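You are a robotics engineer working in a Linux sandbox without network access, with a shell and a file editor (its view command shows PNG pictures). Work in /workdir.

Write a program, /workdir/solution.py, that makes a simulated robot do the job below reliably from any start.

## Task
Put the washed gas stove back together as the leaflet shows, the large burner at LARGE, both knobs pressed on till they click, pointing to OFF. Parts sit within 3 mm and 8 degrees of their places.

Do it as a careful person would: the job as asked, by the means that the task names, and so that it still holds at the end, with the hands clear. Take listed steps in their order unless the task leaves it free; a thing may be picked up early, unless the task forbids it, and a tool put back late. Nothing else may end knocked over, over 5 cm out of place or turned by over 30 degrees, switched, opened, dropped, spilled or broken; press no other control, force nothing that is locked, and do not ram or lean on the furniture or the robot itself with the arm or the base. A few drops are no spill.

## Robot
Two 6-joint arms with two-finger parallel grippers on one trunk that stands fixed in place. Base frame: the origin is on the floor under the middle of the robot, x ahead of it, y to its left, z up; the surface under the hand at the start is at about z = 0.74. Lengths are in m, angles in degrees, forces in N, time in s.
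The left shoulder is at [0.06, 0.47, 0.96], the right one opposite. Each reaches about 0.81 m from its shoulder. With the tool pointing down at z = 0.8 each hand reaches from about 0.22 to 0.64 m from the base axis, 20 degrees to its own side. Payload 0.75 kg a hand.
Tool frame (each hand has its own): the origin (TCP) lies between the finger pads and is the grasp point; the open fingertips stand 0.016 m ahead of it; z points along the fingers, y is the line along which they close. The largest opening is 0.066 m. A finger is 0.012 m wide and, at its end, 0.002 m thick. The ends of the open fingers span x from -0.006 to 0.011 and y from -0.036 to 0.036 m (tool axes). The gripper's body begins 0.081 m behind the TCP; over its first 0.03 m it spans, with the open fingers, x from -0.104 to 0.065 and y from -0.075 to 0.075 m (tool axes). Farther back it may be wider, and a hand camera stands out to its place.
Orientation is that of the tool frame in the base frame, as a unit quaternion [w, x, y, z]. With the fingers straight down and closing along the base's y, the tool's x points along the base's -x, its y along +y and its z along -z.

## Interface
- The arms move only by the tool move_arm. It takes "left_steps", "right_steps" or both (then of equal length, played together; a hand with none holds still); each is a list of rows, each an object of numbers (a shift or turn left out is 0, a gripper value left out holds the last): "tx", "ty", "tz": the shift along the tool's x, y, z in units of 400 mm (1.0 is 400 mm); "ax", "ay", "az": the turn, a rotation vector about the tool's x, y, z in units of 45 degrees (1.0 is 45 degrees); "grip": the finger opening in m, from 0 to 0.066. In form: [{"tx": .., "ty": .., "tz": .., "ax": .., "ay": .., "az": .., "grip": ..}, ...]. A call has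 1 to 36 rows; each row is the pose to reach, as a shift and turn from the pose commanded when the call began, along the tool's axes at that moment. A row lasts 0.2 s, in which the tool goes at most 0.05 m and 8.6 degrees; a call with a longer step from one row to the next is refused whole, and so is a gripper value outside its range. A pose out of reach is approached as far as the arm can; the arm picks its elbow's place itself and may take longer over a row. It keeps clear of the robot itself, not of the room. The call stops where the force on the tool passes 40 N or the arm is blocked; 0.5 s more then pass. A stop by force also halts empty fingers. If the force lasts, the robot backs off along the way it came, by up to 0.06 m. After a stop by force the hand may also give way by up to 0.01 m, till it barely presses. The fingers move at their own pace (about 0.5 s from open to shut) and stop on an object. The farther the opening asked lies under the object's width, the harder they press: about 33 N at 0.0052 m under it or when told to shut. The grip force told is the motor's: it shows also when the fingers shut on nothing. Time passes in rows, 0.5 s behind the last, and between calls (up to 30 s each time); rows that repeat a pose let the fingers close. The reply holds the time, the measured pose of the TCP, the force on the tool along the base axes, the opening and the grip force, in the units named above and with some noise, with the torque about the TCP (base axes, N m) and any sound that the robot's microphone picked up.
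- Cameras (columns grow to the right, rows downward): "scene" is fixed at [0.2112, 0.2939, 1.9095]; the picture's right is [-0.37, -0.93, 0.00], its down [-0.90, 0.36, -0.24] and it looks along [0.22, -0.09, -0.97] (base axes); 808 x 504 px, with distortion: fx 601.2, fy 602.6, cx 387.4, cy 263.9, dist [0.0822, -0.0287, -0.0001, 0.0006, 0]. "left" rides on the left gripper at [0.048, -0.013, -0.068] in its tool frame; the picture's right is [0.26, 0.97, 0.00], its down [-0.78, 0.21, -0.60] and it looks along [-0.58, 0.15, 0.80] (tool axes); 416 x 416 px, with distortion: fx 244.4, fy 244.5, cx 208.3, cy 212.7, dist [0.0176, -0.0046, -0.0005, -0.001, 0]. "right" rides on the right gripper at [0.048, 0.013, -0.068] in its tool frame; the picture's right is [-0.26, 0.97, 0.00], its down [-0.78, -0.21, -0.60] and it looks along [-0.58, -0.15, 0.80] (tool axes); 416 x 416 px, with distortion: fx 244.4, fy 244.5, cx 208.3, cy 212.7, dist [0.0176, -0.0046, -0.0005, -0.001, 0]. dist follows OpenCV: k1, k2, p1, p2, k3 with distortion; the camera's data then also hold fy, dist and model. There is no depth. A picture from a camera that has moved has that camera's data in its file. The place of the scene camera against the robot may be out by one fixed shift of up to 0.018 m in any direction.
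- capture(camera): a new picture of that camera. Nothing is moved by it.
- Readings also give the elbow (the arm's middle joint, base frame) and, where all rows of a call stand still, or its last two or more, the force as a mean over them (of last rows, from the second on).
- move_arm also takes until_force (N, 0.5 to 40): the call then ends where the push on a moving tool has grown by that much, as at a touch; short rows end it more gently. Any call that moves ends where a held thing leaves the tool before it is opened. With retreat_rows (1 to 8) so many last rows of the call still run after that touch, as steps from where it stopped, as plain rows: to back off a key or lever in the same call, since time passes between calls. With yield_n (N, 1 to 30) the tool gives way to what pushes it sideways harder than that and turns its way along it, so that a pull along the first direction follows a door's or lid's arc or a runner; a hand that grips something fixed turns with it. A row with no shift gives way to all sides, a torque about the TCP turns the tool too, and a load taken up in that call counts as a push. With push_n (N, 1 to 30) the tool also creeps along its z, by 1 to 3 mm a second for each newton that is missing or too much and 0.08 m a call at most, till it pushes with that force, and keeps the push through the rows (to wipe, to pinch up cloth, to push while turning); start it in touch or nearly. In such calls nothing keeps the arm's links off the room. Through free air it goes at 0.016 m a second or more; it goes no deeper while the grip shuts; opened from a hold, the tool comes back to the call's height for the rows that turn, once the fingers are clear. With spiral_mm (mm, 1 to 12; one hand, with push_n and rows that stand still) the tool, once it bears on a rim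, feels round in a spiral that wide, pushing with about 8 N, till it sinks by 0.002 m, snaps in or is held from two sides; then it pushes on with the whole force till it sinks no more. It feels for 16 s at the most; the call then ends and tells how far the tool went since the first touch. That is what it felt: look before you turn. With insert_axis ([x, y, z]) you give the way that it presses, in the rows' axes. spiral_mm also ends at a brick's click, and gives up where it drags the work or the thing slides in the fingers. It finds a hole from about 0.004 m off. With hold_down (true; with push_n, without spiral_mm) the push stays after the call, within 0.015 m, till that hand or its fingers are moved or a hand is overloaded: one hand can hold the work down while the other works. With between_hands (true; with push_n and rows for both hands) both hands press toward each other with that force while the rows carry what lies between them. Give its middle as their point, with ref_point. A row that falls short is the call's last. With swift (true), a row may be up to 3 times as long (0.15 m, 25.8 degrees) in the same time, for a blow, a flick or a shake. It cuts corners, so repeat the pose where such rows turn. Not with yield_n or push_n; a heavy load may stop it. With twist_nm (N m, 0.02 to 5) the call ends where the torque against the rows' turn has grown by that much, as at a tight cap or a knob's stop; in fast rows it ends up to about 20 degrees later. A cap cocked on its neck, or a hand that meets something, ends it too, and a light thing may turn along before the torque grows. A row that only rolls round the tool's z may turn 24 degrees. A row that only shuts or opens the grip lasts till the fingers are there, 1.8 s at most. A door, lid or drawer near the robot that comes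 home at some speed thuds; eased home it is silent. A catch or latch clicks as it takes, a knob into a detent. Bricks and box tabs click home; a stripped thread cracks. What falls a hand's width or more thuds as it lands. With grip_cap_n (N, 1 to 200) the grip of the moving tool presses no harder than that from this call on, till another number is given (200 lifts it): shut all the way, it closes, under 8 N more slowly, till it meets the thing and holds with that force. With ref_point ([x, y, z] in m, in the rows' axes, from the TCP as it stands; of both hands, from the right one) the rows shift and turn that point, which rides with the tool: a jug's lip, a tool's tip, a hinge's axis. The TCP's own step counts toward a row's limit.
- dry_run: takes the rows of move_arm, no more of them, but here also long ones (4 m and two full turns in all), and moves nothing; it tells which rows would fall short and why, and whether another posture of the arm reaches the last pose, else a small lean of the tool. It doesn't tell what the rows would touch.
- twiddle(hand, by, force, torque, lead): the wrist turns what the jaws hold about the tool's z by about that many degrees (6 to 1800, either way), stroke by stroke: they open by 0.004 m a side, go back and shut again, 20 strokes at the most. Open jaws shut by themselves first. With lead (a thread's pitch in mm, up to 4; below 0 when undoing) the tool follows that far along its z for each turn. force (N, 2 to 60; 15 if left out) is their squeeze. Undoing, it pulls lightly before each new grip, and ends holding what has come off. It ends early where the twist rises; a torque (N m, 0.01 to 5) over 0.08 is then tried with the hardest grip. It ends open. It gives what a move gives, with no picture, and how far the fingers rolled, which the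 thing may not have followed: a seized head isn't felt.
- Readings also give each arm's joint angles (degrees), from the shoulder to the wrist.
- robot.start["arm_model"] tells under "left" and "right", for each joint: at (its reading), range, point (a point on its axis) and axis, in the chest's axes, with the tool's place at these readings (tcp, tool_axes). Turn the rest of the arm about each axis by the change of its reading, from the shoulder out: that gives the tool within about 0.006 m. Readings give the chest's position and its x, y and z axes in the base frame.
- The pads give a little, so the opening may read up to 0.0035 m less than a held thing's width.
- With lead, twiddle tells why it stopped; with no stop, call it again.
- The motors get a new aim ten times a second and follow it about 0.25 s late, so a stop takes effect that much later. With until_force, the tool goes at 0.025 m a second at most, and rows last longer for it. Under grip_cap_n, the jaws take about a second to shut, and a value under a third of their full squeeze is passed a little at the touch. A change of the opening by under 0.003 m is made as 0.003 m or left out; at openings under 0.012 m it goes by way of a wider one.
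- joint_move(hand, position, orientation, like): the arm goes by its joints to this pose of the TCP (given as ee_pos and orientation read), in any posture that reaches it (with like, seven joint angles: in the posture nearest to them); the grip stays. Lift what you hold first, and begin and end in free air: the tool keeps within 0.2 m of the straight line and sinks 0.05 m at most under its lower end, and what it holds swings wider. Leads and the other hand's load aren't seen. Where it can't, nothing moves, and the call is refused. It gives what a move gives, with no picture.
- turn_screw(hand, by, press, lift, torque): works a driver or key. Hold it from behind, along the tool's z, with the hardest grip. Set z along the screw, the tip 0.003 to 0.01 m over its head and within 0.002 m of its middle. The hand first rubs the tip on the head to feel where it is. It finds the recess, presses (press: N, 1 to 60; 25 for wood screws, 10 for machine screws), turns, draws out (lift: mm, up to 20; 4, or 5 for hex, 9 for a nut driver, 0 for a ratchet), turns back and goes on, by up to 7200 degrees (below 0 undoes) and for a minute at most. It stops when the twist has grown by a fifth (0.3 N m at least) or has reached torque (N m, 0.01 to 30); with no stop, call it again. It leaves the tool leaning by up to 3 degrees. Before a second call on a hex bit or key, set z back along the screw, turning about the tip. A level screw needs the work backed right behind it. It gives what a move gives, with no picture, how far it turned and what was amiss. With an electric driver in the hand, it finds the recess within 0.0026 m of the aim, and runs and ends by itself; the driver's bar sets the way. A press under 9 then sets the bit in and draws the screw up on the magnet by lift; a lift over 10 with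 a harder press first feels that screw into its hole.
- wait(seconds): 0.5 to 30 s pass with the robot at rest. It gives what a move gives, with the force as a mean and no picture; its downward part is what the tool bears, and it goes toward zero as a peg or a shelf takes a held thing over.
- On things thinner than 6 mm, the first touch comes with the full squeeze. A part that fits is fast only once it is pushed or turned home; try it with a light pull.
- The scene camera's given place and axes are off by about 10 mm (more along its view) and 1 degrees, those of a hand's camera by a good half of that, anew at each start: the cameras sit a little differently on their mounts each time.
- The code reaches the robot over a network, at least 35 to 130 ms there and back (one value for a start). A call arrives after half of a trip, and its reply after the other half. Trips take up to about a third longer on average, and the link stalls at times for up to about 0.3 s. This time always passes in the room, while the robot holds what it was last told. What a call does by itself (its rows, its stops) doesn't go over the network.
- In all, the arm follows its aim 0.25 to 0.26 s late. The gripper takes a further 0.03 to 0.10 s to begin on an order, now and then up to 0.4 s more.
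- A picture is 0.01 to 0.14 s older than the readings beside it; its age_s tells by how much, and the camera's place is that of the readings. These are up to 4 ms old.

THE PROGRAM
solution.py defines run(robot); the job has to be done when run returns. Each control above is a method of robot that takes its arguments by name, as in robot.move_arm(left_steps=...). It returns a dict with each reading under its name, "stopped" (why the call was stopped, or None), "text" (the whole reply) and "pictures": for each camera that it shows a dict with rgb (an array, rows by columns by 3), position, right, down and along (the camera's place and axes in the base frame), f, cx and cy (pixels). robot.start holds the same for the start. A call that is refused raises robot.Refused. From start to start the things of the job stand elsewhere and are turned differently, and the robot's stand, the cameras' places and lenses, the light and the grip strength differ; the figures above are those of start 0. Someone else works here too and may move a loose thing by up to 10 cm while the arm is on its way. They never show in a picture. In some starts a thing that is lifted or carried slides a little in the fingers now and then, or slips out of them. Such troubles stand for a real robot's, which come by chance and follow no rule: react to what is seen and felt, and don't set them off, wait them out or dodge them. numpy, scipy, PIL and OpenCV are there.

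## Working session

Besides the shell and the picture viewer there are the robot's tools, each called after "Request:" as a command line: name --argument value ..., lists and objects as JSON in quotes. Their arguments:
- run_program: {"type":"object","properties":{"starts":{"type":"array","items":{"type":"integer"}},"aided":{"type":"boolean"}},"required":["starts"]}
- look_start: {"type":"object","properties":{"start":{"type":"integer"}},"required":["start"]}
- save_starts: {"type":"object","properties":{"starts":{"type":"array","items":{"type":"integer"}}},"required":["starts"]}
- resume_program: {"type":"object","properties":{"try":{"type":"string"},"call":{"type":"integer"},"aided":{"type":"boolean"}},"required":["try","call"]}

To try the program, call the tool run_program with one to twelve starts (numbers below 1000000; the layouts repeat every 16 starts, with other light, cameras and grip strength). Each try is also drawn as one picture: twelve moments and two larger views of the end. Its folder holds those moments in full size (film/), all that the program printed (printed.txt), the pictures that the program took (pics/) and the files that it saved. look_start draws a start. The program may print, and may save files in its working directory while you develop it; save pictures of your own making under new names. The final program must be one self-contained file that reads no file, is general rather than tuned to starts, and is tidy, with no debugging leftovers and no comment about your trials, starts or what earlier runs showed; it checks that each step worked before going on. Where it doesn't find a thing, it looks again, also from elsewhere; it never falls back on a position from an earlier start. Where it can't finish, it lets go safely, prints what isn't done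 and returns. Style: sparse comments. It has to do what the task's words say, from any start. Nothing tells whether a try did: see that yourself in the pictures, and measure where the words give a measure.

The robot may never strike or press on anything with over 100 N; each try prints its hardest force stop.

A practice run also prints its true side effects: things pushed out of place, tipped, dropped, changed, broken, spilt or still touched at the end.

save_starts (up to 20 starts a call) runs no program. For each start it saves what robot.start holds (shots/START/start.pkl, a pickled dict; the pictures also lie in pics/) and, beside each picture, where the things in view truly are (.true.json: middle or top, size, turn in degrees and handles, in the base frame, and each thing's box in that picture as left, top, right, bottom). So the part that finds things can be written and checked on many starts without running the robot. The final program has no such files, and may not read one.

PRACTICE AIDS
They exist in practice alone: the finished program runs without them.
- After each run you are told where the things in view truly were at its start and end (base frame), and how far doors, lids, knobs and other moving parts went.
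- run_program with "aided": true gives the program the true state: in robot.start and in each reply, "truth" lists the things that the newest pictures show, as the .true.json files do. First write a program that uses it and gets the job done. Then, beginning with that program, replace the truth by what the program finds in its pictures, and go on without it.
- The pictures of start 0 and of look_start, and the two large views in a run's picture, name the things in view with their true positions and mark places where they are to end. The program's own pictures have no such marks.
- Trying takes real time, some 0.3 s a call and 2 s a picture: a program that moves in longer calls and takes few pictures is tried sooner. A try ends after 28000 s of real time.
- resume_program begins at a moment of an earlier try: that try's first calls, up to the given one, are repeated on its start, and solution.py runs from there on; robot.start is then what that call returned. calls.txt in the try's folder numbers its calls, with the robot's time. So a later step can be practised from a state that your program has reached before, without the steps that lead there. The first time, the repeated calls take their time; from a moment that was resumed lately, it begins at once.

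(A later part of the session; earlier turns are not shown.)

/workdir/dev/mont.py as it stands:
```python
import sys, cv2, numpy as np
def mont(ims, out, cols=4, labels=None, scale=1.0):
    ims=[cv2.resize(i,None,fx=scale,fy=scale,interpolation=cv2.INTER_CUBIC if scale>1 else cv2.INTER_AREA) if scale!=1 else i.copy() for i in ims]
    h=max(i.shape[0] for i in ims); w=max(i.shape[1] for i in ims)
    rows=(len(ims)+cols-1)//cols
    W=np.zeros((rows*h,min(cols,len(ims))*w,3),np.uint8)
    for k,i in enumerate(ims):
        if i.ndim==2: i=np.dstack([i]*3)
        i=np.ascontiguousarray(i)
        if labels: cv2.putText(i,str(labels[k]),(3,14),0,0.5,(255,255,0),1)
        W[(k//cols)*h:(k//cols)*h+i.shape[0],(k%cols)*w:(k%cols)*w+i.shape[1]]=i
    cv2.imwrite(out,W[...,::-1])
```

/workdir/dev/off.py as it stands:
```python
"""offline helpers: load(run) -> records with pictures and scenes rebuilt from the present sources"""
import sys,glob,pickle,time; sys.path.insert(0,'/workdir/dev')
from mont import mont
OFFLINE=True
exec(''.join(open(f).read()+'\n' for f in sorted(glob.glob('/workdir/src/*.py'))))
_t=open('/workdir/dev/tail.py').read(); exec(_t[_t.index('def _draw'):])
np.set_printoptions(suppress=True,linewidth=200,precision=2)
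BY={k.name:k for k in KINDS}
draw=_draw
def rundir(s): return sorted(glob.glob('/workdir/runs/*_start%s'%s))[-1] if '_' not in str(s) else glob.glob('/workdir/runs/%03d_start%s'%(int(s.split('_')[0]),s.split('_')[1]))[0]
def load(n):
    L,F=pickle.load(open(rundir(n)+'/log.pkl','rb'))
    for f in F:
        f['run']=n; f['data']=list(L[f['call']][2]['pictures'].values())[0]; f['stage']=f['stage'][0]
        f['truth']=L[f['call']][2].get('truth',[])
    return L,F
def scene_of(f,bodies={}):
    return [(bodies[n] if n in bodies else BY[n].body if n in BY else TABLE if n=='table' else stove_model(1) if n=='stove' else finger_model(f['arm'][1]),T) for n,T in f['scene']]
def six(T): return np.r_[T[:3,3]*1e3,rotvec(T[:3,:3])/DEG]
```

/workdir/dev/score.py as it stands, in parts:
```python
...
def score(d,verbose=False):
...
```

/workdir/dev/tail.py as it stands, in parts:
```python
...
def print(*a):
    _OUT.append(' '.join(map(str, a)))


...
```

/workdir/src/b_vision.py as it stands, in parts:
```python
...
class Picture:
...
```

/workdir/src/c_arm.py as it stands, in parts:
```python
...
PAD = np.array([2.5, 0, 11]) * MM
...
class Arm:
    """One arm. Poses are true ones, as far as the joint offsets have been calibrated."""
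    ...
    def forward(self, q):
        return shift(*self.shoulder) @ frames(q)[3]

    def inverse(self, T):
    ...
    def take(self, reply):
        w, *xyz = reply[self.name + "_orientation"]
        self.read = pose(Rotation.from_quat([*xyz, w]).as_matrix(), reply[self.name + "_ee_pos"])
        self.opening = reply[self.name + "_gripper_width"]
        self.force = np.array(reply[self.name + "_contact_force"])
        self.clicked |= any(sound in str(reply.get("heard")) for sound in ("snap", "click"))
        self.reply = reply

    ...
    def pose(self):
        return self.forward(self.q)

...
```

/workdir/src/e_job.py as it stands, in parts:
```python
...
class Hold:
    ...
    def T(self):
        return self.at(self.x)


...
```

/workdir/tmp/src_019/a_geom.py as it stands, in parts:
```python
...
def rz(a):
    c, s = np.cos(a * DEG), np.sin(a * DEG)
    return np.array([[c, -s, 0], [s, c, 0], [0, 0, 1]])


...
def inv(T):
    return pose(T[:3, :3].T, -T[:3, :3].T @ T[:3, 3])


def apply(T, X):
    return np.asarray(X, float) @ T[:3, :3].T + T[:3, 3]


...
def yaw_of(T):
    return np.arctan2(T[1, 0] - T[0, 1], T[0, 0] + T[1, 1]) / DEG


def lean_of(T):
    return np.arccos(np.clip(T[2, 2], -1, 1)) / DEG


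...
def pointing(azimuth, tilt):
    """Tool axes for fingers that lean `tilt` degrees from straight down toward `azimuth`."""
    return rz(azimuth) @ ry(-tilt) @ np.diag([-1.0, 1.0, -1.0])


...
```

```bash
cd /workdir; python3 dev/score.py runs/020_*; grep -h "INSPECT" runs/020_*/trace.txt | awk '{print $3}' | sort | uniq -c; for s in 131 125; do grep -v " view\|survey\|sight" runs/020_start$s/trace.txt | grep "PICK\|CHECK\|INSPECT\|Trying" | sed -e 's/ err .*\] m / m /' -e 's/ F .*//' | cut -c1-130 | awk '/PICK/{printf "\n%s", $0; next} /INSPECT/{printf " | %s %s %s %s %s %s", $3,$5,$6,$7,$8,$9;next} {printf " | %s",$0}' | sed -e 's/  */ /g' | cut -c1-190; done
```

```text
020_start125 0.3 0.2 0.7 0.2 0.7 1.5 0.3 1.0 1.7 1.2 0.8 0.5 | stove moved 0 retries 5 slips 4 cpu 371 s, pictures 207
020_start130 1.5 0.5 0.5 1.8 0.5 1.1 0.5 0.5 1.5 1.1 1.0 1.0 | stove moved 0 retries 2 slips 1 cpu 260 s, pictures 170
020_start131 1.3 1.0 0.4 0.7 1.3 0.7 2.6 2.0 0.4 1.4 1.0 0.7 | stove moved 0 retries 2 slips 1 cpu 278 s, pictures 181
020_start134 0.9 0.7 0.5 0.8 0.7 1.8 1.0 1.8 0.5 1.6 0.4 0.4 | stove moved 0 retries 0 slips 0 cpu 224 s, pictures 142
020_start138 0.5 1.1 0.5 1.8 0.5 1.1 0.5 2.1 1.1 1.1 1.0 1.0 | stove moved 0 retries 0 slips 0 cpu 271 s, pictures 159
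020_start142 1.1 1.5 0.5 1.5 0.5 1.1 0.5 2.1 0.5 1.8 1.0 1.0 | stove moved 1 retries 1 slips 0 cpu 254 s, pictures 156
      4 False
     72 True

 37 PICK drip pan left tilt 19 t=113 | 62 CHECK [ 1.3 -0.7 -0. ] lean 0.2 m 0.28/414 0.73/240 | True [ 0.7 -0.2] tilt 5
 62 PICK small burner cap left tilt 24 t=172
 82 PICK drip pan right tilt 19 t=221
101 PICK drip pan left tilt 45 t=272 | 143 CHECK [ 1.3 -0.2 -0. ] lean 0.2 m 0.27/360 0.77/189 | True [-0.3 -0.1] tilt 10 []
143 PICK large burner base left tilt 45 t=360 | 167 CHECK [ 0.2 -0.1 0.1] lean 0.3 m 0.78/99 0.72/216 0.37/338 | True [-0.4 0.1] tilt 5 [[1.3,
167 PICK small burner base left tilt 54 t=413 | 193 CHECK [ 1.5 -1. 0.2] lean 0.2 m 0.73/77 0.83/157 0.32/301 | True [ 0.7 -0.9] tilt 10
193 PICK large flame ring left tilt 24 t=474 | 217 CHECK [-0.3 -0.2 -0.2] lean 0.5 m 0.77/83 0.74/202 0.35/278 0.64/68 | True [-0.3 -0.3] tilt 5 [[1.5,
217 PICK small flame ring left tilt 54 t=531 | Trying again: the small flame ring does not go onto its seat
276 PICK small flame ring left tilt 54 t=675 | 318 CHECK [ 0. -0.4 0.1] lean 0.3 m 0.72/56 0.82/156 0.28/259 0.63/69 | True [0.8 0.2] tilt 10 [[1.1,
318 PICK large burner cap left tilt 24 t=765 | 351 CHECK [ 1.5 -1.2 0.2] lean 0.3 m 0.52/70 0.72/192 0.33/262 0.46/45 0.74/35 | True [ 1.7 -1.1] tilt 5
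351 PICK small burner cap left tilt 54 t=835 | Trying again: the left arm was stopped: stopped in row 6 (left hand): the held thing left the tool; the commanded pose is now the 
372 PICK small burner cap left tilt 54 t=884 | 400 CHECK [-0.2 0.3 0.1] lean 0.2 m 0.58/46 0.84/146 0.28/264 0.62/51 0.79/24 | True [ 0.5 -0.1] tilt 10
400 PICK pan support left tilt 24 t=948 | 429 CHECK [-0.7 0.3 0. ] lean 0.1 yaw 0.2 m 0.70/330 0.75/184 0.19/121 0.26/36 0.75/29 0.49/56 | True [ 0.1 -0.1] tilt 5
429 PICK pan support right tilt 35 t=1015
453 PICK pan support left tilt 45 t=1077 | 490 CHECK [-0.8 1.2 0.2] lean 0.3 yaw 0.6 m 0.64/336 0.85/136 0.26/230 0.62/43 0.73/19 0.57/36 | True [-0.7 0.5] tilt 10 [[1.1,
490 PICK knob left tilt 18 t=1159 | 520 CHECK [ 1.5 -0.4 0. ] lean 0.1 yaw -0.6 m 0.76/78 0.77/92 | True [ 0.5 -0.4] tilt 5
520 PICK knob left tilt 35 t=1229 | 550 CHECK [ 1.8 -0.5 0. ] lean 0.1 yaw -0.5 m 0.75/76 0.90/103 | True [ 0.1 -0.1] tilt 0

 36 PICK drip pan left tilt 19 t=107 | 67 CHECK [ 0.7 0.7 -0.1] lean 0.2 m 0.29/409 0.67/236 | True [-0. 0.1] tilt 5 []
 67 PICK large burner base left tilt 18 t=171 | Trying again: the left arm was stopped: stopped in row 6 (left hand): the held thing left the tool; the commanded pose is now the 
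 84 PICK large burner base left tilt 18 t=221
102 PICK drip pan right tilt 12 t=281
119 PICK drip pan left tilt 31 t=333 | Trying again: the drip pan is not where it was
132 PICK drip pan left tilt 25 t=377 | 168 CHECK [1.2 0.1 0. ] lean 0.1 m 0.29/394 0.64/176 | True [0.2 0.2] tilt 0 []
168 PICK large burner base left tilt 18 t=450 | 191 CHECK [1. 0. 0.1] lean 0.3 m 0.79/96 0.71/204 0.37/336 | True [ 0.1 -0.1] tilt 5
191 PICK small burner base left tilt 35 t=497 | 221 CHECK [0.7 0.3 0. ] lean 0.2 m 0.74/85 0.63/147 0.31/352 | True [-0.2 0.3] tilt 0 [[1.1,
221 PICK large flame ring left tilt 18 t=557 | 245 CHECK [ 0.3 -0.5 -0.1] lean 0.5 m 0.74/81 0.70/204 0.37/274 0.61/71 | True [-0.1 -0.4] tilt 5 [[0.8,
245 PICK small flame ring right tilt 18 t=610
262 PICK small flame ring left tilt 35 t=664 | Trying again: the left arm was stopped: stopped in row 5 (left hand): the held thing left the tool; the commanded pose is now the 
283 PICK small flame ring left tilt 35 t=718 | Trying again: the left arm was stopped: stopped in row 5 (left hand): the held thing left the tool; the commanded pose is now the 
302 PICK small flame ring left tilt 35 t=764 | 327 CHECK [-0.3 -0.2 -0. ] lean 0.1 m 0.74/62 0.66/144 0.33/295 0.66/68 | True [-0.5 0.1] tilt 0 [[1.2,
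327 PICK large burner cap left tilt 18 t=820 | 363 CHECK [ 0.9 0.2 -0. ] lean 0.3 m 0.56/69 0.70/194 0.37/257 0.61/43 0.79/32 | True [ 0.4 -0.1] tilt 5
363 PICK small burner cap left tilt 35 t=890 | 389 CHECK [ 0.3 -0.3 0. ] lean 0.0 m 0.50/49 0.68/139 0.33/272 0.57/40 0.69/25 | True [ 0.1 -0.1] tilt 0
389 PICK pan support left tilt 18 t=947 | Trying again: the left arm was stopped: stopped in row 4 (left hand): the held thing left the tool; the commanded pose is now the 
404 PICK pan support left tilt 18 t=983 | 442 CHECK [ 2.1 -0.4 0.1] lean 0.1 yaw 0.4 m 0.80/286 0.71/188 0.44/72 0.42/36 0.80/28 0.58/52 | True [0.1 0.2] tilt 5 [[1.0,
442 PICK pan support right tilt 57 t=1059 | 478 CHECK [ 1. 1.9 -0.1] lean 0.1 yaw 0.1 m 0.75/275 0.69/199 0.40/168 0.48/25 0.64/15 0.57/32 | False [-0.6 1.2] tilt 25 [[1.4,
478 PICK pan support left tilt 30 t=1142 | 514 CHECK [ 0.4 -2.2 0.2] lean 0.1 yaw 0.4 m 0.71/313 0.65/144 0.28/203 0.45/32 0.72/18 0.42/39 | False [ 0.7 -0.2] tilt 1
514 PICK pan support left tilt 30 t=1224 | 556 CHECK [1.4 0.3 0.3] lean 0.2 yaw 0.2 m 0.68/328 0.66/140 0.26/200 0.44/32 0.71/19 0.42/40 | True [0.2 0.3] tilt 0 [[1.1,
556 PICK knob left tilt 18 t=1305 | 587 CHECK [ 1.6 -0.1 0. ] lean 0.0 yaw -0.2 m 0.73/83 0.87/115 | True [ 0.2 -0.2] tilt 5
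587 PICK knob left tilt 18 t=1377 | 622 CHECK [ 1.4 -0.9 0. ] lean 0.0 yaw -0.3 m 0.72/82 0.90/121 | True [ 0.4 -0.5] tilt 5
```

```bash
cd /workdir && cat > tmp/bias.py <<'EOF'
import sys; sys.path.insert(0,'/workdir/dev')
from score import *
np.set_printoptions(precision=2)
E={}
for d in sys.argv[1:]:
    out,rows,_=score(d)
    for n,side,e,s in rows:
        w=s['watches'][-1]
        if w['held']: continue
        est=w['seat_off'][:2]*1e3
        if n=='pan support': est=(rz(45)@np.r_[est,0])[:2]
        E.setdefault((n,side),[]).append(np.r_[e[:2],est])
for k,v in E.items():
    v=np.array(v); print('%-20s %2d n=%d'%(*k,len(v)),'true',v[:,:2].mean(0),'sd',v[:,:2].std(0),'est',v[:,2:].mean(0),'diff',(v[:,:2]-v[:,2:]).mean(0),'sd',(v[:,:2]-v[:,2:]).std(0))
EOF
python3 tmp/bias.py runs/020_*; sed -n '/^217 PICK/,/^318 PICK/p' runs/020_start131/trace.txt | grep -v "survey" | cut -c1-200
```

```text
drip pan              1 n=6 true [0.75 0.22] sd [0.5  0.43] est [0.68 0.1 ] diff [0.07 0.12] sd [0.4  0.37]
drip pan             -1 n=6 true [0.59 0.19] sd [0.47 0.51] est [ 0.88 -0.15] diff [-0.29  0.34] sd [0.61 0.73]
large burner base     1 n=6 true [ 0.25 -0.11] sd [0.29 0.34] est [ 0.37 -0.12] diff [-0.13  0.01] sd [0.44 0.4 ]
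small burner base    -1 n=6 true [0.59 0.52] sd [0.94 0.38] est [ 0.67 -0.23] diff [-0.08  0.75] sd [1.05 1.11]
large flame ring      1 n=6 true [ 0.41 -0.28] sd [0.47 0.3 ] est [ 0.02 -0.06] diff [ 0.4  -0.23] sd [0.59 0.27]
small flame ring     -1 n=6 true [-0.24  0.53] sd [0.86 0.74] est [ 0.16 -0.14] diff [-0.4   0.66] sd [0.89 0.76]
large burner cap      1 n=6 true [ 0.75 -0.28] sd [0.7  0.57] est [ 1.19 -0.41] diff [-0.44  0.13] sd [0.55 0.29]
small burner cap     -1 n=6 true [-0.41  0.36] sd [0.94 1.29] est [ 0.17 -0.23] diff [-0.58  0.6 ] sd [0.62 1.07]
pan support           1 n=6 true [0.42 0.38] sd [0.69 0.58] est [0.26 0.01] diff [0.16 0.38] sd [0.53 0.28]
pan support          -1 n=6 true [-0.07  0.69] sd [0.9  0.79] est [-0.24  0.37] diff [0.16 0.33] sd [0.61 0.74]
knob                  1 n=6 true [0.73 0.06] sd [0.31 0.41] est [ 1.5  -0.27] diff [-0.77  0.33] sd [0.36 0.51]
knob                 -1 n=6 true [0.57 0.19] sd [0.48 0.23] est [ 1.45 -0.54] diff [-0.87  0.74] sd [0.5  0.75]
217 PICK small flame ring left tilt 54 t=531
219   sight [0.  0.  0.9] z 0.9 pad [-1.8 -1.3 80.6] m 0.94/46
221   sight [0.  0.  0.7] z 0.7 pad [ 0.1 -0.8 34.6] m 0.84/107
223   sight [0.  0.  0.8] z 0.8 pad [-0.2  0.3 11.3] m 0.71/96
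226   hold [-1.4  0.   0.3 -0.4 -1.3  0. ] lean 1.4 w 38.1 m 0.81
229   watch [ 3.3  0.4 40.8] lean 0.7  err [-3.9 -1.1 -0.3] [-0.   0.2 -0. ] m 0.74/93 0.69/46 0.56/337 0.93/115 F [2.3, -1.2, -1.2] [-1.9  0.1  0.1 -0.5 -0.5  0. ]
231   watch [-0.2 -1.7 15.1] lean 0.3  err [-3.9 -0.9 -0.6] [-0.2  0.3  0.1] m 0.75/90 0.55/28 0.48/354 0.50/140 F [3.6, -1.7, -1.1] [-0.8 -0.  -0.2 -0.4 -1.1  0. ]
234   watch [-0.1  0.1  6.5] lean 0.7  err [-3.8 -0.9 -0.4] [-0.2  0.2  0. ] m 0.70/90 0.23/26 0.44/381 0.26/87 F [4.3, -3.1, -1.7] [-0.9 -0.1 -0.1 -0.1 -1.6  0. ]
236   watch [-0.1 -0.   6. ] lean 0.5  err [-3.8 -0.9 -0.4] [-0.1  0.2  0. ] m 0.69/90 0.35/24 0.43/382 0.27/85 F [-0.9, -0.6, -0.3] [-0.8 -0.1 -0.2 -0.2 -1.4  0. ]
240   watch [-0.1  0.5  8. ] lean 0.6  err [-3.7 -0.9 -0.1] [-0.2  0.3  0.1] m 0.73/90 0.19/26 0.45/381 0.30/89 F [3.0, -1.4, -1.4] [-0.9 -0.1 -0.2 -0.3 -1.5  0. ]
241   feel [ 1.4 -1.  -0.6]
243   watch [ 1.  -0.9  3.6] lean 0.8  err [-3.9 -0.3 -0.3] [-0.2  0.3  0.1] m 0.67/88 0.66/26 0.41/378 0.17/83 F [2.0, -0.9, -0.9] [-0.9 -0.1 -0.2 -0.5 -2.1  0. ]
247   watch [-1.2 -0.1  5.5] lean 1.0  err [-4.3  0.2 -0.3] [-0.2  0.2  0. ] m 0.66/90 0.59/24 0.42/395 0.29/87 F [-2.2, 0.4, -1.0] [-1.9  0.   0.  -0.6 -1.6  0. ]
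250   watch [ 0.4 -0.6  7.7] lean 0.5  err [-4.6  0.3 -0.3] [-0.2  0.2  0. ] m 0.69/89 0.66/27 0.44/383 0.26/91 F [-1.4, 0.2, -1.6] [-0.9 -0.1 -0.1 -0.4 -2.2  0. ]
251   feel [ 0.3 -0.9 -0.4]
252   watch [1.9 0.2 4.5] lean 0.6  err [-4.4  0.4 -0.2] [-0.1  0.1  0. ] m 0.73/89 0.67/24 0.39/391 0.24/85 F [0.3, -0.9, -0.4] [-0.9 -0.1 -0.2 -0.5 -2.1  0. ]
256   watch [ 0.2 -0.8 12.9] lean 0.7  err [-4.4  0.3 -0.5] [-0.4  0.2  0.1] m 0.66/90 0.56/29 0.47/376 0.46/125 F [2.8, -1.4, -0.5] [-1.2 -0.  -0.1 -0.6 -2.   0. ]
257   feel [ 2.5 -1.3  0. ]
258   watch [ 1.2 -0.5  4.2] lean 1.0  err [-4.4  0.4 -0.3] [-0.2  0.2  0. ] m 0.64/90 0.65/26 0.41/382 0.24/84 F [2.5, -1.3, 0.0] [-1.5  0.  -0.1 -0.5 -1.9  0. ]
261   watch [ 1.4  0.2 10.8] lean 0.5  err [-4.3  0.6 -0.1] [-0.3  0.2  0.1] m 0.74/88 0.59/27 0.47/388 0.38/105 F [-3.1, 2.4, -0.5] [-0.9 -0.1 -0.2 -0.5 -2.2  0. ]
262   feel [ 2.5 -2.7  0.8]
264   watch [-0.  -0.4  4.7] lean 0.4  err [-4.4  0.5 -0.3] [-0.2  0.2  0. ] m 0.66/90 0.58/23 0.42/390 0.26/87 F [-0.3, 0.6, -0.2] [-1.7  0.1 -0.1 -0.6 -2.   0. ]
Trying again: the small flame ring does not go onto its seat
276 PICK small flame ring left tilt 54 t=675
279   sight [0.  0.  0.8] z 0.8 pad [ 2.4  0.7 80.2] m 0.94/46
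282   sight [0.  0.  0.5] z 0.5 pad [-1.1  3.6 33. ] m 0.80/105
286   sight [0.  0.  0.4] z 0.4 pad [-0.6  3.  12. ] m 0.62/95
289   sight [0.  0.  0.8] z 0.8 pad [ 0.2  1.7 12.8] m 0.64/96
292   hold [ 1.  -0.  -0.2 -0.5 -0.8  0. ] lean 0.6 w 38.8 m 0.68
295   watch [ 5.1  0.7 43.2] lean 0.4  err [-4.9 -0.1 -0.2] [-0.3  0.1 -0.1] m 0.74/96 0.71/47 0.54/332 0.96/103 F [-4.1, 3.0, 0.0] [ 0.7  0.  -0.2 -0.9 -0.7  0. ]
297   watch [-2.   0.7 10.3] lean 0.6  err [-4.9  0.2 -0.1] [-0.3  0.2  0.1] m 0.65/95 0.65/26 0.46/400 0.37/98 F [4.3, -2.1, -1.7] [ 0.6  0.1 -0.2 -0.4 -0.9  0. ]
299   watch [ 0.5 -0.7 10.4] lean 0.5  err [-4.7  0.2 -0.3] [-0.2  0.2  0.1] m 0.72/95 0.66/26 0.45/366 0.33/100 F [1.6, -0.2, -0.6] [ 0.8  0.1 -0.3 -0.6 -0.9  0. ]
301   watch [ 0.5 -0.1  3.9] lean 1.0  err [-4.7  0.3 -0.3] [-0.2  0.2  0.1] m 0.64/96 0.64/25 0.43/400 0.23/82 F [1.2, -0.1, 0.4] [ 0.8  0.1 -0.3 -0.6 -1.5  0. ]
305   watch [0.4 0.5 9.4] lean 0.8  err [-4.7  0.4 -0.2] [-0.2  0.2  0.1] m 0.66/95 0.61/26 0.46/396 0.36/96 F [-2.0, 1.8, 0.2] [ 0.6  0.1 -0.3 -0.7 -1.3  0. ]
306   feel [ 1.3 -0.9 -0.7]
307   watch [ 1.3 -0.4  0.8] lean 2.5  err [-4.7  0.6 -0.2] [-0.2  0.2  0.1] m 0.61/73 0.60/24 0.40/408 0.20/81 F [1.3, -0.9, -0.7] [ 0.8  0.  -0.2 -0.7 -3.7  0. ]
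310   watch [-1.3  0.5  3.6] lean 1.6  err [-4.8  0.5  0. ] [-0.3  0.2  0.1] m 0.54/99 0.67/25 0.44/408 0.09/82 F [2.3, -1.8, 0.3] [-0.5  0.1 -0.3 -0.9 -4.6  0. ]
313   watch [-0.8 -0.6  3.8] lean 0.7  err [-4.4 -0.1 -0.2] [-0.3  0.2  0.1] m 0.48/99 0.63/25 0.44/408 0.15/86 F [-4.3, 2.6, -0.9] [ 0.1  0.1 -0.3 -0.7 -4.5  0. ]
318   CHECK [ 0.  -0.4  0.1] lean 0.3  err [-2.1  0.5 -0.5] [-0.   0.1  0.1] m 0.72/56 0.82/156 0.28/259 0.63/69 F [2.8, -1.6, 1.1] 
318   INSPECT True bias [0.8 0.2] tilt 10 [[1.1, -0.3], [1.3, -0.6]]
318 PICK large burner cap left tilt 24 t=765
```

```bash
cd /workdir && sed -n '/^404 PICK/,/^556 PICK/p' runs/020_start125/trace.txt | grep -v "survey\|sight" | sed -e 's/ err .*\] m / m /' -e 's/ m .* F / F /' | cut -c1-130;  sed -n '/^318 PICK/,/^351 PICK/p' runs/020_start131/trace.txt | grep -v "survey\|sight" | cut -c1-200
```

```text
404 PICK pan support left tilt 18 t=983
415   hold [ 0.6 -0.1  0.1  0.  -0.2 -0.1] lean 0.7 w 7.6 m 0.93
417   watch [ 1.4  6.  38.7] lean 4.1 yaw 0.1 F [-0.1, -0.1, -3.4] [ 0.3  0.  -0.5 -0.   3.4  0. ]
419   watch [ 1.3  1.3 22.1] lean 0.5 yaw 0.2 F [-0.4, 0.5, -3.8] [ 0.2  0.  -0.5 -0.   3.3  0.1]
422   watch [ 1.3  1.3 14.4] lean 0.3 yaw -0.3 F [-2.4, 1.2, -3.5] [ 0.   0.  -0.6 -0.   3.1  0.1]
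425   watch [ 1.5  0.7 16.6] lean 0.4 yaw -0.3 F [-2.9, -0.2, -3.0] [ 0.2  0.  -0.6 -0.   3.3  0.1]
429   watch [ 1.9 -2.2  2.3] lean 1.2 yaw 0.4 F [-1.2, 1.2, 1.0] [ 0.2  0.  -0.7 -0.5  5.5  0.1]
432   watch [ 1.7 -0.8  2.5] lean 1.0 yaw -0.0 F [0.1, 0.1, -2.7] [ 0.2  0.  -0.7 -0.2  6.4  0.1]
435   watch [ 2.  -0.8  0.9] lean 0.1 yaw 0.4 F [-0.6, -0.6, -1.9] [ 0.2  0.  -0.7 -0.2  6.4  0.1]
437   watch [ 1.8 -0.4  1.9] lean 0.2 yaw 0.3 F [-1.0, -0.7, -1.8] [ 0.2  0.  -0.7 -0.2  6.4  0.1]
442   CHECK [ 2.1 -0.4  0.1] lean 0.1 yaw 0.4 F [0.6, 0.3, -1.0] 
442   INSPECT True bias [0.1 0.2] tilt 5 [[1.0, 0.7], [-0.0, 0.1], [0.2, -0.4], [1.0, 0.1]]
442 PICK pan support right tilt 57 t=1059
460   hold [-0.5  0.  -0.   0.3 -0.2 -0.1] lean 1.3 w 7.6 m 0.81
462   watch [-6.5  1.4 32.4] lean 1.3 yaw 0.0 F [-0.5, 0.4, -2.4] [-0.7  0.  -0.   0.3 -0.2 -0.1]
464   watch [ 0.2 -2.2 20.2] lean 1.1 yaw -0.1 F [2.2, 2.3, -3.1] [-0.6  0.   0.   0.3 -0.1 -0.1]
467   watch [ 1.   2.1 12.7] lean 0.3 yaw 0.1 F [3.6, 2.8, -2.5] [-0.6  0.  -0.   0.2 -0.2 -0.1]
470   watch [-0.2 -1.3  9.4] lean 1.6 yaw 0.5 F [2.6, 1.8, -3.4] [-0.6 -0.  -0.   0.2 -0.2 -0. ]
473   watch [0.5 0.6 0.6] lean 0.5 yaw 0.3 F [2.9, 2.2, -2.0] [-0.9  0.  -0.8  0.4 -0.5  0. ]
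478   CHECK [ 1.   1.9 -0.1] lean 0.1 yaw 0.1 F [-1.3, -2.3, -0.6] 
478   INSPECT False bias [-0.6  1.2] tilt 25 [[1.4, 0.3], [-0.1, 0.7], [-0.1, 0.1], [0.1, 0.1]]
478 PICK pan support left tilt 30 t=1142
492   hold [-0.5  0.   0.1 -0.  -0.4 -0. ] lean 0.2 w 7.6 m 0.70
494   watch [ 2.4 -2.8 45.5] lean 0.1 yaw 0.3 F [3.6, -2.2, -2.3] [-0.3 -0.   0.3  0.  -0.2 -0. ]
496   watch [ 0.2  0.5 23.6] lean 0.5 yaw 0.0 F [-1.9, 0.4, -2.3] [-0.4 -0.   0.1 -0.  -0.3  0. ]
499   watch [ 1.5 -1.8 12.8] lean 0.1 yaw 0.2 F [0.4, 1.2, -2.8] [-0.5  0.   0.1 -0.  -0.4  0. ]
503   watch [ 1.  -2.7  0.9] lean 0.1 yaw 0.4 F [-1.6, 1.2, -1.0] [-0.4  0.   0.1  0.  -0.1 -0. ]
506   watch [ 1.3 -2.4  1.6] lean 0.3 yaw 0.4 F [1.0, -0.2, -2.5] [-0.4  0.   0.   0.2 -0.3  0.1]
509   watch [ 0.  -1.6  1.1] lean 0.2 yaw 0.4 F [-1.8, 0.7, -2.3] [-0.4  0.   0.   0.1 -0.3  0.1]
514   CHECK [ 0.4 -2.2  0.2] lean 0.1 yaw 0.4 F [-0.9, 0.8, -0.2] 
514   INSPECT False bias [ 0.7 -0.2] tilt 1 [[1.7, -0.5], [0.0, 0.1], [0.2, 0.2], [0.2, -0.0]]
514 PICK pan support left tilt 30 t=1224
526   hold [-1.1  0.  -0.1 -0.2 -1.2 -0. ] lean 0.2 w 7.6 m 0.70
528   watch [ 0.5  2.1 43.2] lean 0.9 yaw 0.1 F [-3.4, 1.1, -3.2] [-0.9 -0.   0.1 -0.1 -1.1 -0. ]
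530   watch [ 0.8  1.8 23.5] lean 0.6 yaw -0.1 F [-2.6, 2.1, -3.0] [-1.   0.  -0.1 -0.1 -1.1  0. ]
533   watch [ 1.3 -1.4 14.2] lean 0.4 yaw 0.3 F [1.6, -0.9, -3.0] [-1.1  0.  -0.1 -0.1 -1.2  0. ]
536   watch [ 0.8  1.1 16. ] lean 0.5 yaw 0.0 F [-4.6, 3.0, -3.2] [-1.1  0.  -0.1 -0.1 -1.2  0. ]
539   watch [ 1.  -1.1 16.8] lean 0.1 yaw 0.1 F [0.9, -0.9, -3.0] [-1.1  0.  -0.1 -0.1 -1.1  0. ]
542   watch [ 1.1 -1.5  1. ] lean 0.1 yaw 0.1 F [0.8, -0.1, -2.5] [-1.   0.  -0.2 -0.3 -0.9 -0. ]
545   watch [ 1.1 -0.7  0.7] lean 0.2 yaw 0.3 F [-1.4, 0.9, -2.2] [-1.   0.  -0.2 -0.2 -1.   0. ]
548   watch [ 1.3 -0.5  1.8] lean 0.1 yaw 0.2 F [0.7, 0.5, -2.6] [-1.   0.  -0.2 -0.2 -1.   0.1]
551   watch [1.  0.2 1. ] lean 0.1 yaw 0.2 F [-2.3, 1.7, -1.6] [-1.   0.  -0.2 -0.1 -1.   0.1]
556   CHECK [1.4 0.3 0.3] lean 0.2 yaw 0.2 F [-0.8, 0.8, -0.6] 
556   INSPECT True bias [0.2 0.3] tilt 0 [[1.1, -0.4], [0.0, -0.0], [0.1, 0.4], [0.2, -0.0]]
556 PICK knob left tilt 18 t=1305
318 PICK large burner cap left tilt 24 t=765
333   hold [ 1.6  0.1  0.4 -1.1 -0.7  0. ] lean 0.6 w 57.0 m 0.88
336   watch [-0.8  1.5 43.6] lean 0.8  err [-0.6 -1.4 -0.8] [-0.4  0.1 -0.4] m 0.75/112 0.73/24 0.51/349 0.90/140 0.57/118 F [-1.3, 0.4, -0.9] [ 1.4  0.1  0.5 -0.9 -0.3  0. ]
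338   watch [-0.9  0.3 18.2] lean 0.3  err [-0.6 -1.1 -0.5] [-0.5  0.  -0.3] m 0.58/111 0.84/22 0.51/358 0.91/69 0.76/74 F [-1.0, -0.5, -2.3] [ 1.3  0.   0.4 -1.  -0.6  0. ]
341   watch [-0.9  0.4  9.4] lean 0.3  err [-0.6 -0.9 -0.4] [-0.4  0.  -0.2] m 0.53/111 0.42/22 0.51/365 0.89/73 0.84/62 F [-1.9, 1.4, -0.9] [ 1.2 -0.   0.4 -1.  -0.5  0. ]
343   watch [ 0.6 -1.1  0.8] lean 0.7  err [-0.4 -1.1 -0.6] [-0.4  0.2 -0.2] m 0.56/111 0.43/20 0.50/373 0.82/75 0.81/54 F [-0.2, -0.2, 0.2] [ 1.3  0.1  0.7 -0.8  0.5  0. ]
346   watch [-0.2 -0.   3.2] lean 0.6  err [-0.1 -1.  -0.4] [-0.4  0.2 -0.3] m 0.53/111 0.86/23 0.50/369 0.80/76 0.81/56 F [-2.4, 1.4, -1.1] [ 1.2 -0.   0.6 -0.7  0.3  0. ]
351   CHECK [ 1.5 -1.2  0.2] lean 0.3  err [0.2 0.1 0.2] [-0.1  0.  -0. ] m 0.52/70 0.72/192 0.33/262 0.46/45 0.74/35 F [0.7, -0.4, -1.1] 
351   INSPECT True bias [ 1.7 -1.1] tilt 5 [[1.3, -0.6], [-0.3, -0.1], [0.4, -0.5]]
351 PICK small burner cap left tilt 54 t=835
```

```bash
cd /workdir && cat > tmp/tr.py <<'EOF'
import sys; sys.path.insert(0,'/workdir/dev')
from off import *
L,F=load(sys.argv[1]); side=sys.argv[2]; a,b=map(int,sys.argv[3:5])
class Rb: start=L[0][2]
arm=Arm(Rb,side); last=None
for i in range(a,b+1):
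    n,kw,r=L[i]
    if n=='capture':
        pic=Picture(r['pictures'][side]); T=pic.T@inv(arm.given_mount)
    else:
        arm.take(r); T=arm.read
    q=arm.inverse(T); p=apply(T,PAD)*1e3
    if last is not None: print(i,n[:4],len(kw.get(side+'_steps',[])),'dq',(q-last[0]).round(2),'dp',(p-last[1]).round(1))
    last=q,p
EOF
python3 tmp/tr.py 20_125 left 424 441; python3 tmp/tr.py 20_125 left 498 513; python3 tmp/tr.py 20_131 left 340 350
```

```text
425 capt 0 dq [ 0.05  0.16 -0.22  0.02 -0.01 -0.  ] dp [ 1.   0.4 -0.3]
426 move 6 dq [-0.06  1.02  0.74 -0.81 -1.81 -0.1 ] dp [  0.6  -2.1 -12.3]
427 move 4 dq [-0.03  0.03  0.16 -0.06 -0.58  0.04] dp [ 1.1 -0.3 -0.7]
428 move 4 dq [-0.01 -0.26  0.64 -0.23 -0.92  0.42] dp [ 0.3 -0.2 -0.2]
429 capt 0 dq [ 0.1   0.15 -0.15 -0.04 -0.05  0.14] dp [ 1.   0.8 -0.5]
430 move 4 dq [ 0.16 -1.21  2.51 -1.59 -2.58  1.99] dp [-1.9 -0.7  0.7]
431 move 4 dq [ 0.03  0.   -0.    0.22  0.21  0.09] dp [-0.6  0.8 -0.4]
432 capt 0 dq [ 0.05  0.13 -0.18  0.11 -0.   -0.11] dp [ 0.9  0.7 -0.3]
433 move 4 dq [ 0.39 -0.1   0.37 -1.51 -0.    1.02] dp [-1.   0.  -0.1]
434 move 4 dq [ 0.03 -0.03  0.46 -0.23 -0.64  0.09] dp [-0.1  0.2 -1.6]
435 capt 0 dq [ 0.05  0.17 -0.21  0.06 -0.06 -0.04] dp [ 1.2  0.5 -0.4]
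436 move 4 dq [-0.06 -0.16 -0.04  0.16  0.5  -0.24] dp [-1.4 -0.3  1.2]
437 capt 0 dq [ 0.09  0.14 -0.26 -0.01  0.    0.01] dp [1.4 0.6 0.2]
438 move 4 dq [-0.06 -0.17  0.33 -0.09 -0.14  0.14] dp [-1.1 -0.6 -0.1]
439 move 3 dq [-0.02  0.06 -0.29  0.11  0.2  -0.3 ] dp [ 0.7 -0.2  0.9]
440 move 8 dq [-0.01 -2.16 -1.62  0.64  3.29 -1.37] dp [ 0.1 -0.8 27.3]
441 move 15 dq [-10.57  -3.89  -0.53  16.2   29.08 -43.42] dp [-115.9  -21.3   20.2]
499 capt 0 dq [ 0.03  0.3  -0.51  0.18  0.21 -0.15] dp [ 1.3  0.2 -0.4]
500 move 5 dq [-0.07  0.65  0.48 -0.31 -0.7  -0.14] dp [-1.4 -0.8 -9.4]
501 move 4 dq [-0.01 -0.05  0.11 -0.01 -0.53  0.09] dp [ 1.2 -0.6  0.6]
502 move 4 dq [-0.02 -0.06  0.69 -0.04 -0.87  0.01] dp [-0.1 -0.  -2.6]
503 capt 0 dq [ 0.07  0.14 -0.23  0.05  0.07 -0.05] dp [ 0.9  0.5 -0.2]
504 move 4 dq [-0.04 -0.12  0.25 -0.37  0.01  0.22] dp [-1.5 -0.9 -0.1]
505 move 4 dq [-0.01 -0.03 -0.14  0.29  0.18 -0.06] dp [0.3 0.5 0.8]
506 capt 0 dq [ 0.06  0.12 -0.17  0.09 -0.03 -0.  ] dp [ 1.   0.5 -0.2]
507 move 4 dq [-0.06 -0.16  0.26 -0.36 -0.04  0.02] dp [-1.5 -1.2  0.3]
508 move 4 dq [-0.02  0.05 -0.13  0.19  0.32 -0.19] dp [-0.4  0.4 -0.3]
509 capt 0 dq [ 0.07  0.12 -0.15 -0.05 -0.03  0.14] dp [ 0.8  0.3 -0.2]
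510 move 4 dq [-0.04 -0.06 -0.03 -0.    0.27  0.03] dp [-0.9 -0.2  0.4]
511 move 3 dq [-0.05 -0.03  0.07  0.21 -0.51 -0.21] dp [ 1.3 -0.5  0.6]
512 move 8 dq [ 0.01 -1.71 -2.06  0.62  2.71 -0.22] dp [ 2.5 -0.3 29.1]
513 move 14 dq [ -6.94  -0.71  -8.04   7.97  37.98 -19.58] dp [-115.8   13.5   22.4]
341 capt 0 dq [ 0.06 -0.1   0.18 -0.07 -0.14  0.09] dp [0.1 0.5 0.1]
342 move 5 dq [-0.04  0.97 -0.09 -0.23 -1.25 -0.06] dp [ 2.2 -2.1 -8.8]
343 capt 0 dq [ 0.02 -0.16  0.35 -0.02 -0.16  0.05] dp [-0.4  0.4 -0.2]
344 move 4 dq [-0.03 -0.9   1.54  0.02 -1.37 -0.03] dp [-0.  -0.2  2.2]
345 move 4 dq [-0.03  0.02 -0.17  0.34  0.44 -0.04] dp [-0.5  0.9  0.3]
346 capt 0 dq [ 0.08 -0.18  0.33 -0.13 -0.24  0.1 ] dp [-0.   0.6  0.2]
347 move 4 dq [-0.07  0.15 -0.23  0.07 -0.19 -0.06] dp [ 1.  -1.   0.1]
348 move 3 dq [ 0.03  0.03 -0.05 -0.3   0.2   0.03] dp [-0.6 -0.3 -0.3]
349 move 8 dq [-0.04 -1.07 -2.46  0.01  3.64 -0.05] dp [-0.8 -0.2 23.4]
350 move 14 dq [ -4.11 -11.18  12.35  -1.53  27.73  -2.32] dp [-143.1    4.2   25.3]
```

```bash
cd /workdir && cat > tmp/mnt.py <<'EOF'
import sys; sys.path.insert(0,'/workdir/dev')
from off import *
L,F=load(sys.argv[1]); side=sys.argv[2]
class Rb: start=L[0][2]
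arm=Arm(Rb,side); print({k:v for k,v in L[0][2]['pictures'][side].items() if k!='rgb'})
print([k for k in [l for l in L if l[0]=='capture'][3][2]])
rows=[]
for i,(n,kw,r) in enumerate(L):
    if n=='capture':
        if side in r['pictures']:
            pic=Picture(r['pictures'][side]); D=inv(arm.read)@pic.T@inv(arm.given_mount)
            rows.append(np.r_[i,six(D),arm.read[:3,:3]@D[:3,3]*1e3,yaw_of(arm.read@pose(pointing(0,0))),180-lean_of(arm.read)])
    elif side+'_ee_pos' in r: arm.take(r)
rows=np.array(rows); np.set_printoptions(precision=2); print(rows[::8]); print(rows.mean(0),rows.std(0))
EOF
python3 tmp/mnt.py 20_125 left
```

```text
{'position': array([0.27, 0.16, 1.18]), 'right': array([-0.25,  0.97,  0.02]), 'down': array([0.78, 0.19, 0.59]), 'along': array([ 0.57,  0.16, -0.81]), 'f': 244.4, 'cx': 208.3, 'cy': 212.7, 'fy': 244.5, 'dist': array([ 0.02, -0.  , -0.  , -0.  ,  0.  ]), 'model': 'radial', 'age_s': 0.039}
['stopped', 'text', 'taken', 'truth', 'pictures']
[[  7.    -0.39   0.71  -0.26  -0.05  -0.1   -0.03   0.63   0.49   0.31 -25.59   7.68]
 [ 40.    -0.14   0.83   0.27  -0.09  -0.04  -0.03   0.72   0.42  -0.3  -43.49  19.86]
 [ 62.     0.1    0.06  -0.    -0.11   0.03  -0.11  -0.11   0.03  -0.03  11.61  16.63]
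 [ 92.    -0.39   1.26   0.41  -0.14  -0.07  -0.02   1.32   0.34  -0.25 -54.22  16.74]
 [144.    -0.48   0.83   0.44  -0.04  -0.12  -0.07   1.03   0.21  -0.11 -44.38  23.31]
 [168.    -0.43   0.86  -0.22   0.    -0.02  -0.06   0.88   0.39   0.2  -39.52   1.34]
 [186.    -0.12   0.63   0.17  -0.05  -0.07   0.04   0.4    0.52  -0.12 -22.98  16.8 ]
 [208.    -0.08   0.72   0.6   -0.1   -0.06  -0.     0.73   0.41  -0.43 -32.43  34.  ]
 [232.     0.45  -0.22   0.09  -0.12  -0.06   0.06  -0.2   -0.41  -0.23  36.54  16.88]
 [273.    -0.06   0.73   0.46  -0.1   -0.    -0.08   0.65   0.49  -0.31 -32.55  33.88]
 [310.    -0.03   0.76   0.37  -0.1   -0.01   0.01   0.5    0.63  -0.24 -23.54  33.99]
 [332.     1.83   0.15  -0.47  -0.06  -0.01  -0.06   0.4   -1.85  -0.11 106.4   18.39]
 [355.     0.12   0.63   0.09  -0.07   0.01  -0.04   0.17   0.62  -0.11 -22.89  18.16]
 [377.     0.13   0.54   0.3   -0.09  -0.01   0.02   0.34   0.43  -0.3  -32.89  33.62]
 [398.     0.28   0.04   0.05  -0.08   0.03  -0.05  -0.26  -0.07  -0.12  24.84  15.71]
 [425.    -0.25   1.02   0.43  -0.07  -0.04  -0.03   1.02   0.39  -0.3  -48.49  20.56]
 [489.    -0.26   1.03   0.57  -0.13  -0.06  -0.04   1.11   0.32  -0.34 -48.42  28.79]
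 [514.    -0.17   0.71  -0.22  -0.1    0.01   0.06   0.58   0.44   0.2  -39.15   1.3 ]
 [536.    -0.12   1.37   0.34  -0.15  -0.12  -0.12   1.2    0.73  -0.22 -48.44  27.12]
 [560.     0.06   0.05   0.32  -0.02  -0.04  -0.     0.03   0.07  -0.32   5.91  16.76]
 [590.     1.91   1.22  -0.65  -0.11   0.01   0.07   1.56  -1.76   0.02 162.24  19.72]
 [610.    -0.34   0.47   0.2    0.06  -0.09  -0.01   0.4    0.46  -0.09  -2.89  14.87]]
[317.13   0.09   0.75   0.17  -0.09  -0.04  -0.03   0.65   0.24  -0.16 -18.46  21.49] [178.22   0.54   0.51   0.29   0.06   0.06   0.05   0.55   0.62   0.22  49.6    8.82]
```

```bash
cd /workdir && cat > tmp/mnt2.py <<'EOF'
import sys; sys.path.insert(0,'/workdir/dev')
from off import *
np.set_printoptions(precision=2)
for run in sys.argv[1:]:
  L,F=load(run)
  for side in ('left','right'):
    class Rb: start=L[0][2]
    arm=Arm(Rb,side); A=[];b=[];Q=[];W=[]
    for i,(n,kw,r) in enumerate(L):
        if n=='capture':
            if side in r['pictures']:
                pic=Picture(r['pictures'][side]); A.append(np.c_[np.eye(3),arm.read[:3,:3]]); b.append((pic.T-arm.read)[:3,3]*1e3); W.append(six(inv(arm.read)@pic.T@inv(arm.given_mount))[3:])
        elif side+'_ee_pos' in r:
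            arm.take(r); j=np.array(r[side+'_joint angles'])[[0,1,3,4,5,6]]; Q.append((arm.read-arm.forward(j))[:3,3]*1e3)
    x=np.linalg.lstsq(np.vstack(A),np.concatenate(b),rcond=None)[0]; res=np.array([bb-a@x for a,bb in zip(A,b)])
    print(run,side,'delta',x[:3],'res sd',res.std(0),'max',np.abs(res).max(0),'rot sd',np.std(W,0),'read-FK',np.mean(Q,0),np.std(Q,0))
EOF
python3 tmp/mnt2.py 20_125 20_131 20_134
```

```text
20_125 left delta [ 0.9  -0.63  0.08] res sd [0.17 0.16 0.17] max [0.62 0.65 0.41] rot sd [0.06 0.06 0.05] read-FK [  -0.01 -337.15    0.23] [  0.26 528.54   0.32]
20_125 right delta [ 0.36 -0.49  1.16] res sd [0.15 0.14 0.2 ] max [0.33 0.29 0.43] rot sd [0.05 0.05 0.05] read-FK [-0.03  0.02  0.21] [0.18 0.24 0.25]
20_131 left delta [0.29 1.36 0.02] res sd [0.21 0.2  0.23] max [0.85 0.66 1.07] rot sd [0.07 0.07 0.06] read-FK [  -0.04 -413.79    0.24] [  0.25 521.25   0.34]
20_131 right delta [0.32 0.78 1.62] res sd [0.18 0.19 0.15] max [0.48 0.38 0.35] rot sd [0.06 0.09 0.05] read-FK [-0.15 -0.22  0.24] [0.13 0.19 0.17]
20_134 left delta [-0.89  0.14  0.01] res sd [0.18 0.17 0.19] max [0.49 0.52 0.62] rot sd [0.06 0.08 0.05] read-FK [  -0.   -315.81    0.22] [  0.26 525.67   0.34]
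20_134 right delta [-0.51  0.15  0.79] res sd [0.22 0.17 0.21] max [0.56 0.39 0.51] rot sd [0.07 0.09 0.06] read-FK [-0.05 -0.13  0.24] [0.19 0.32 0.32]
```

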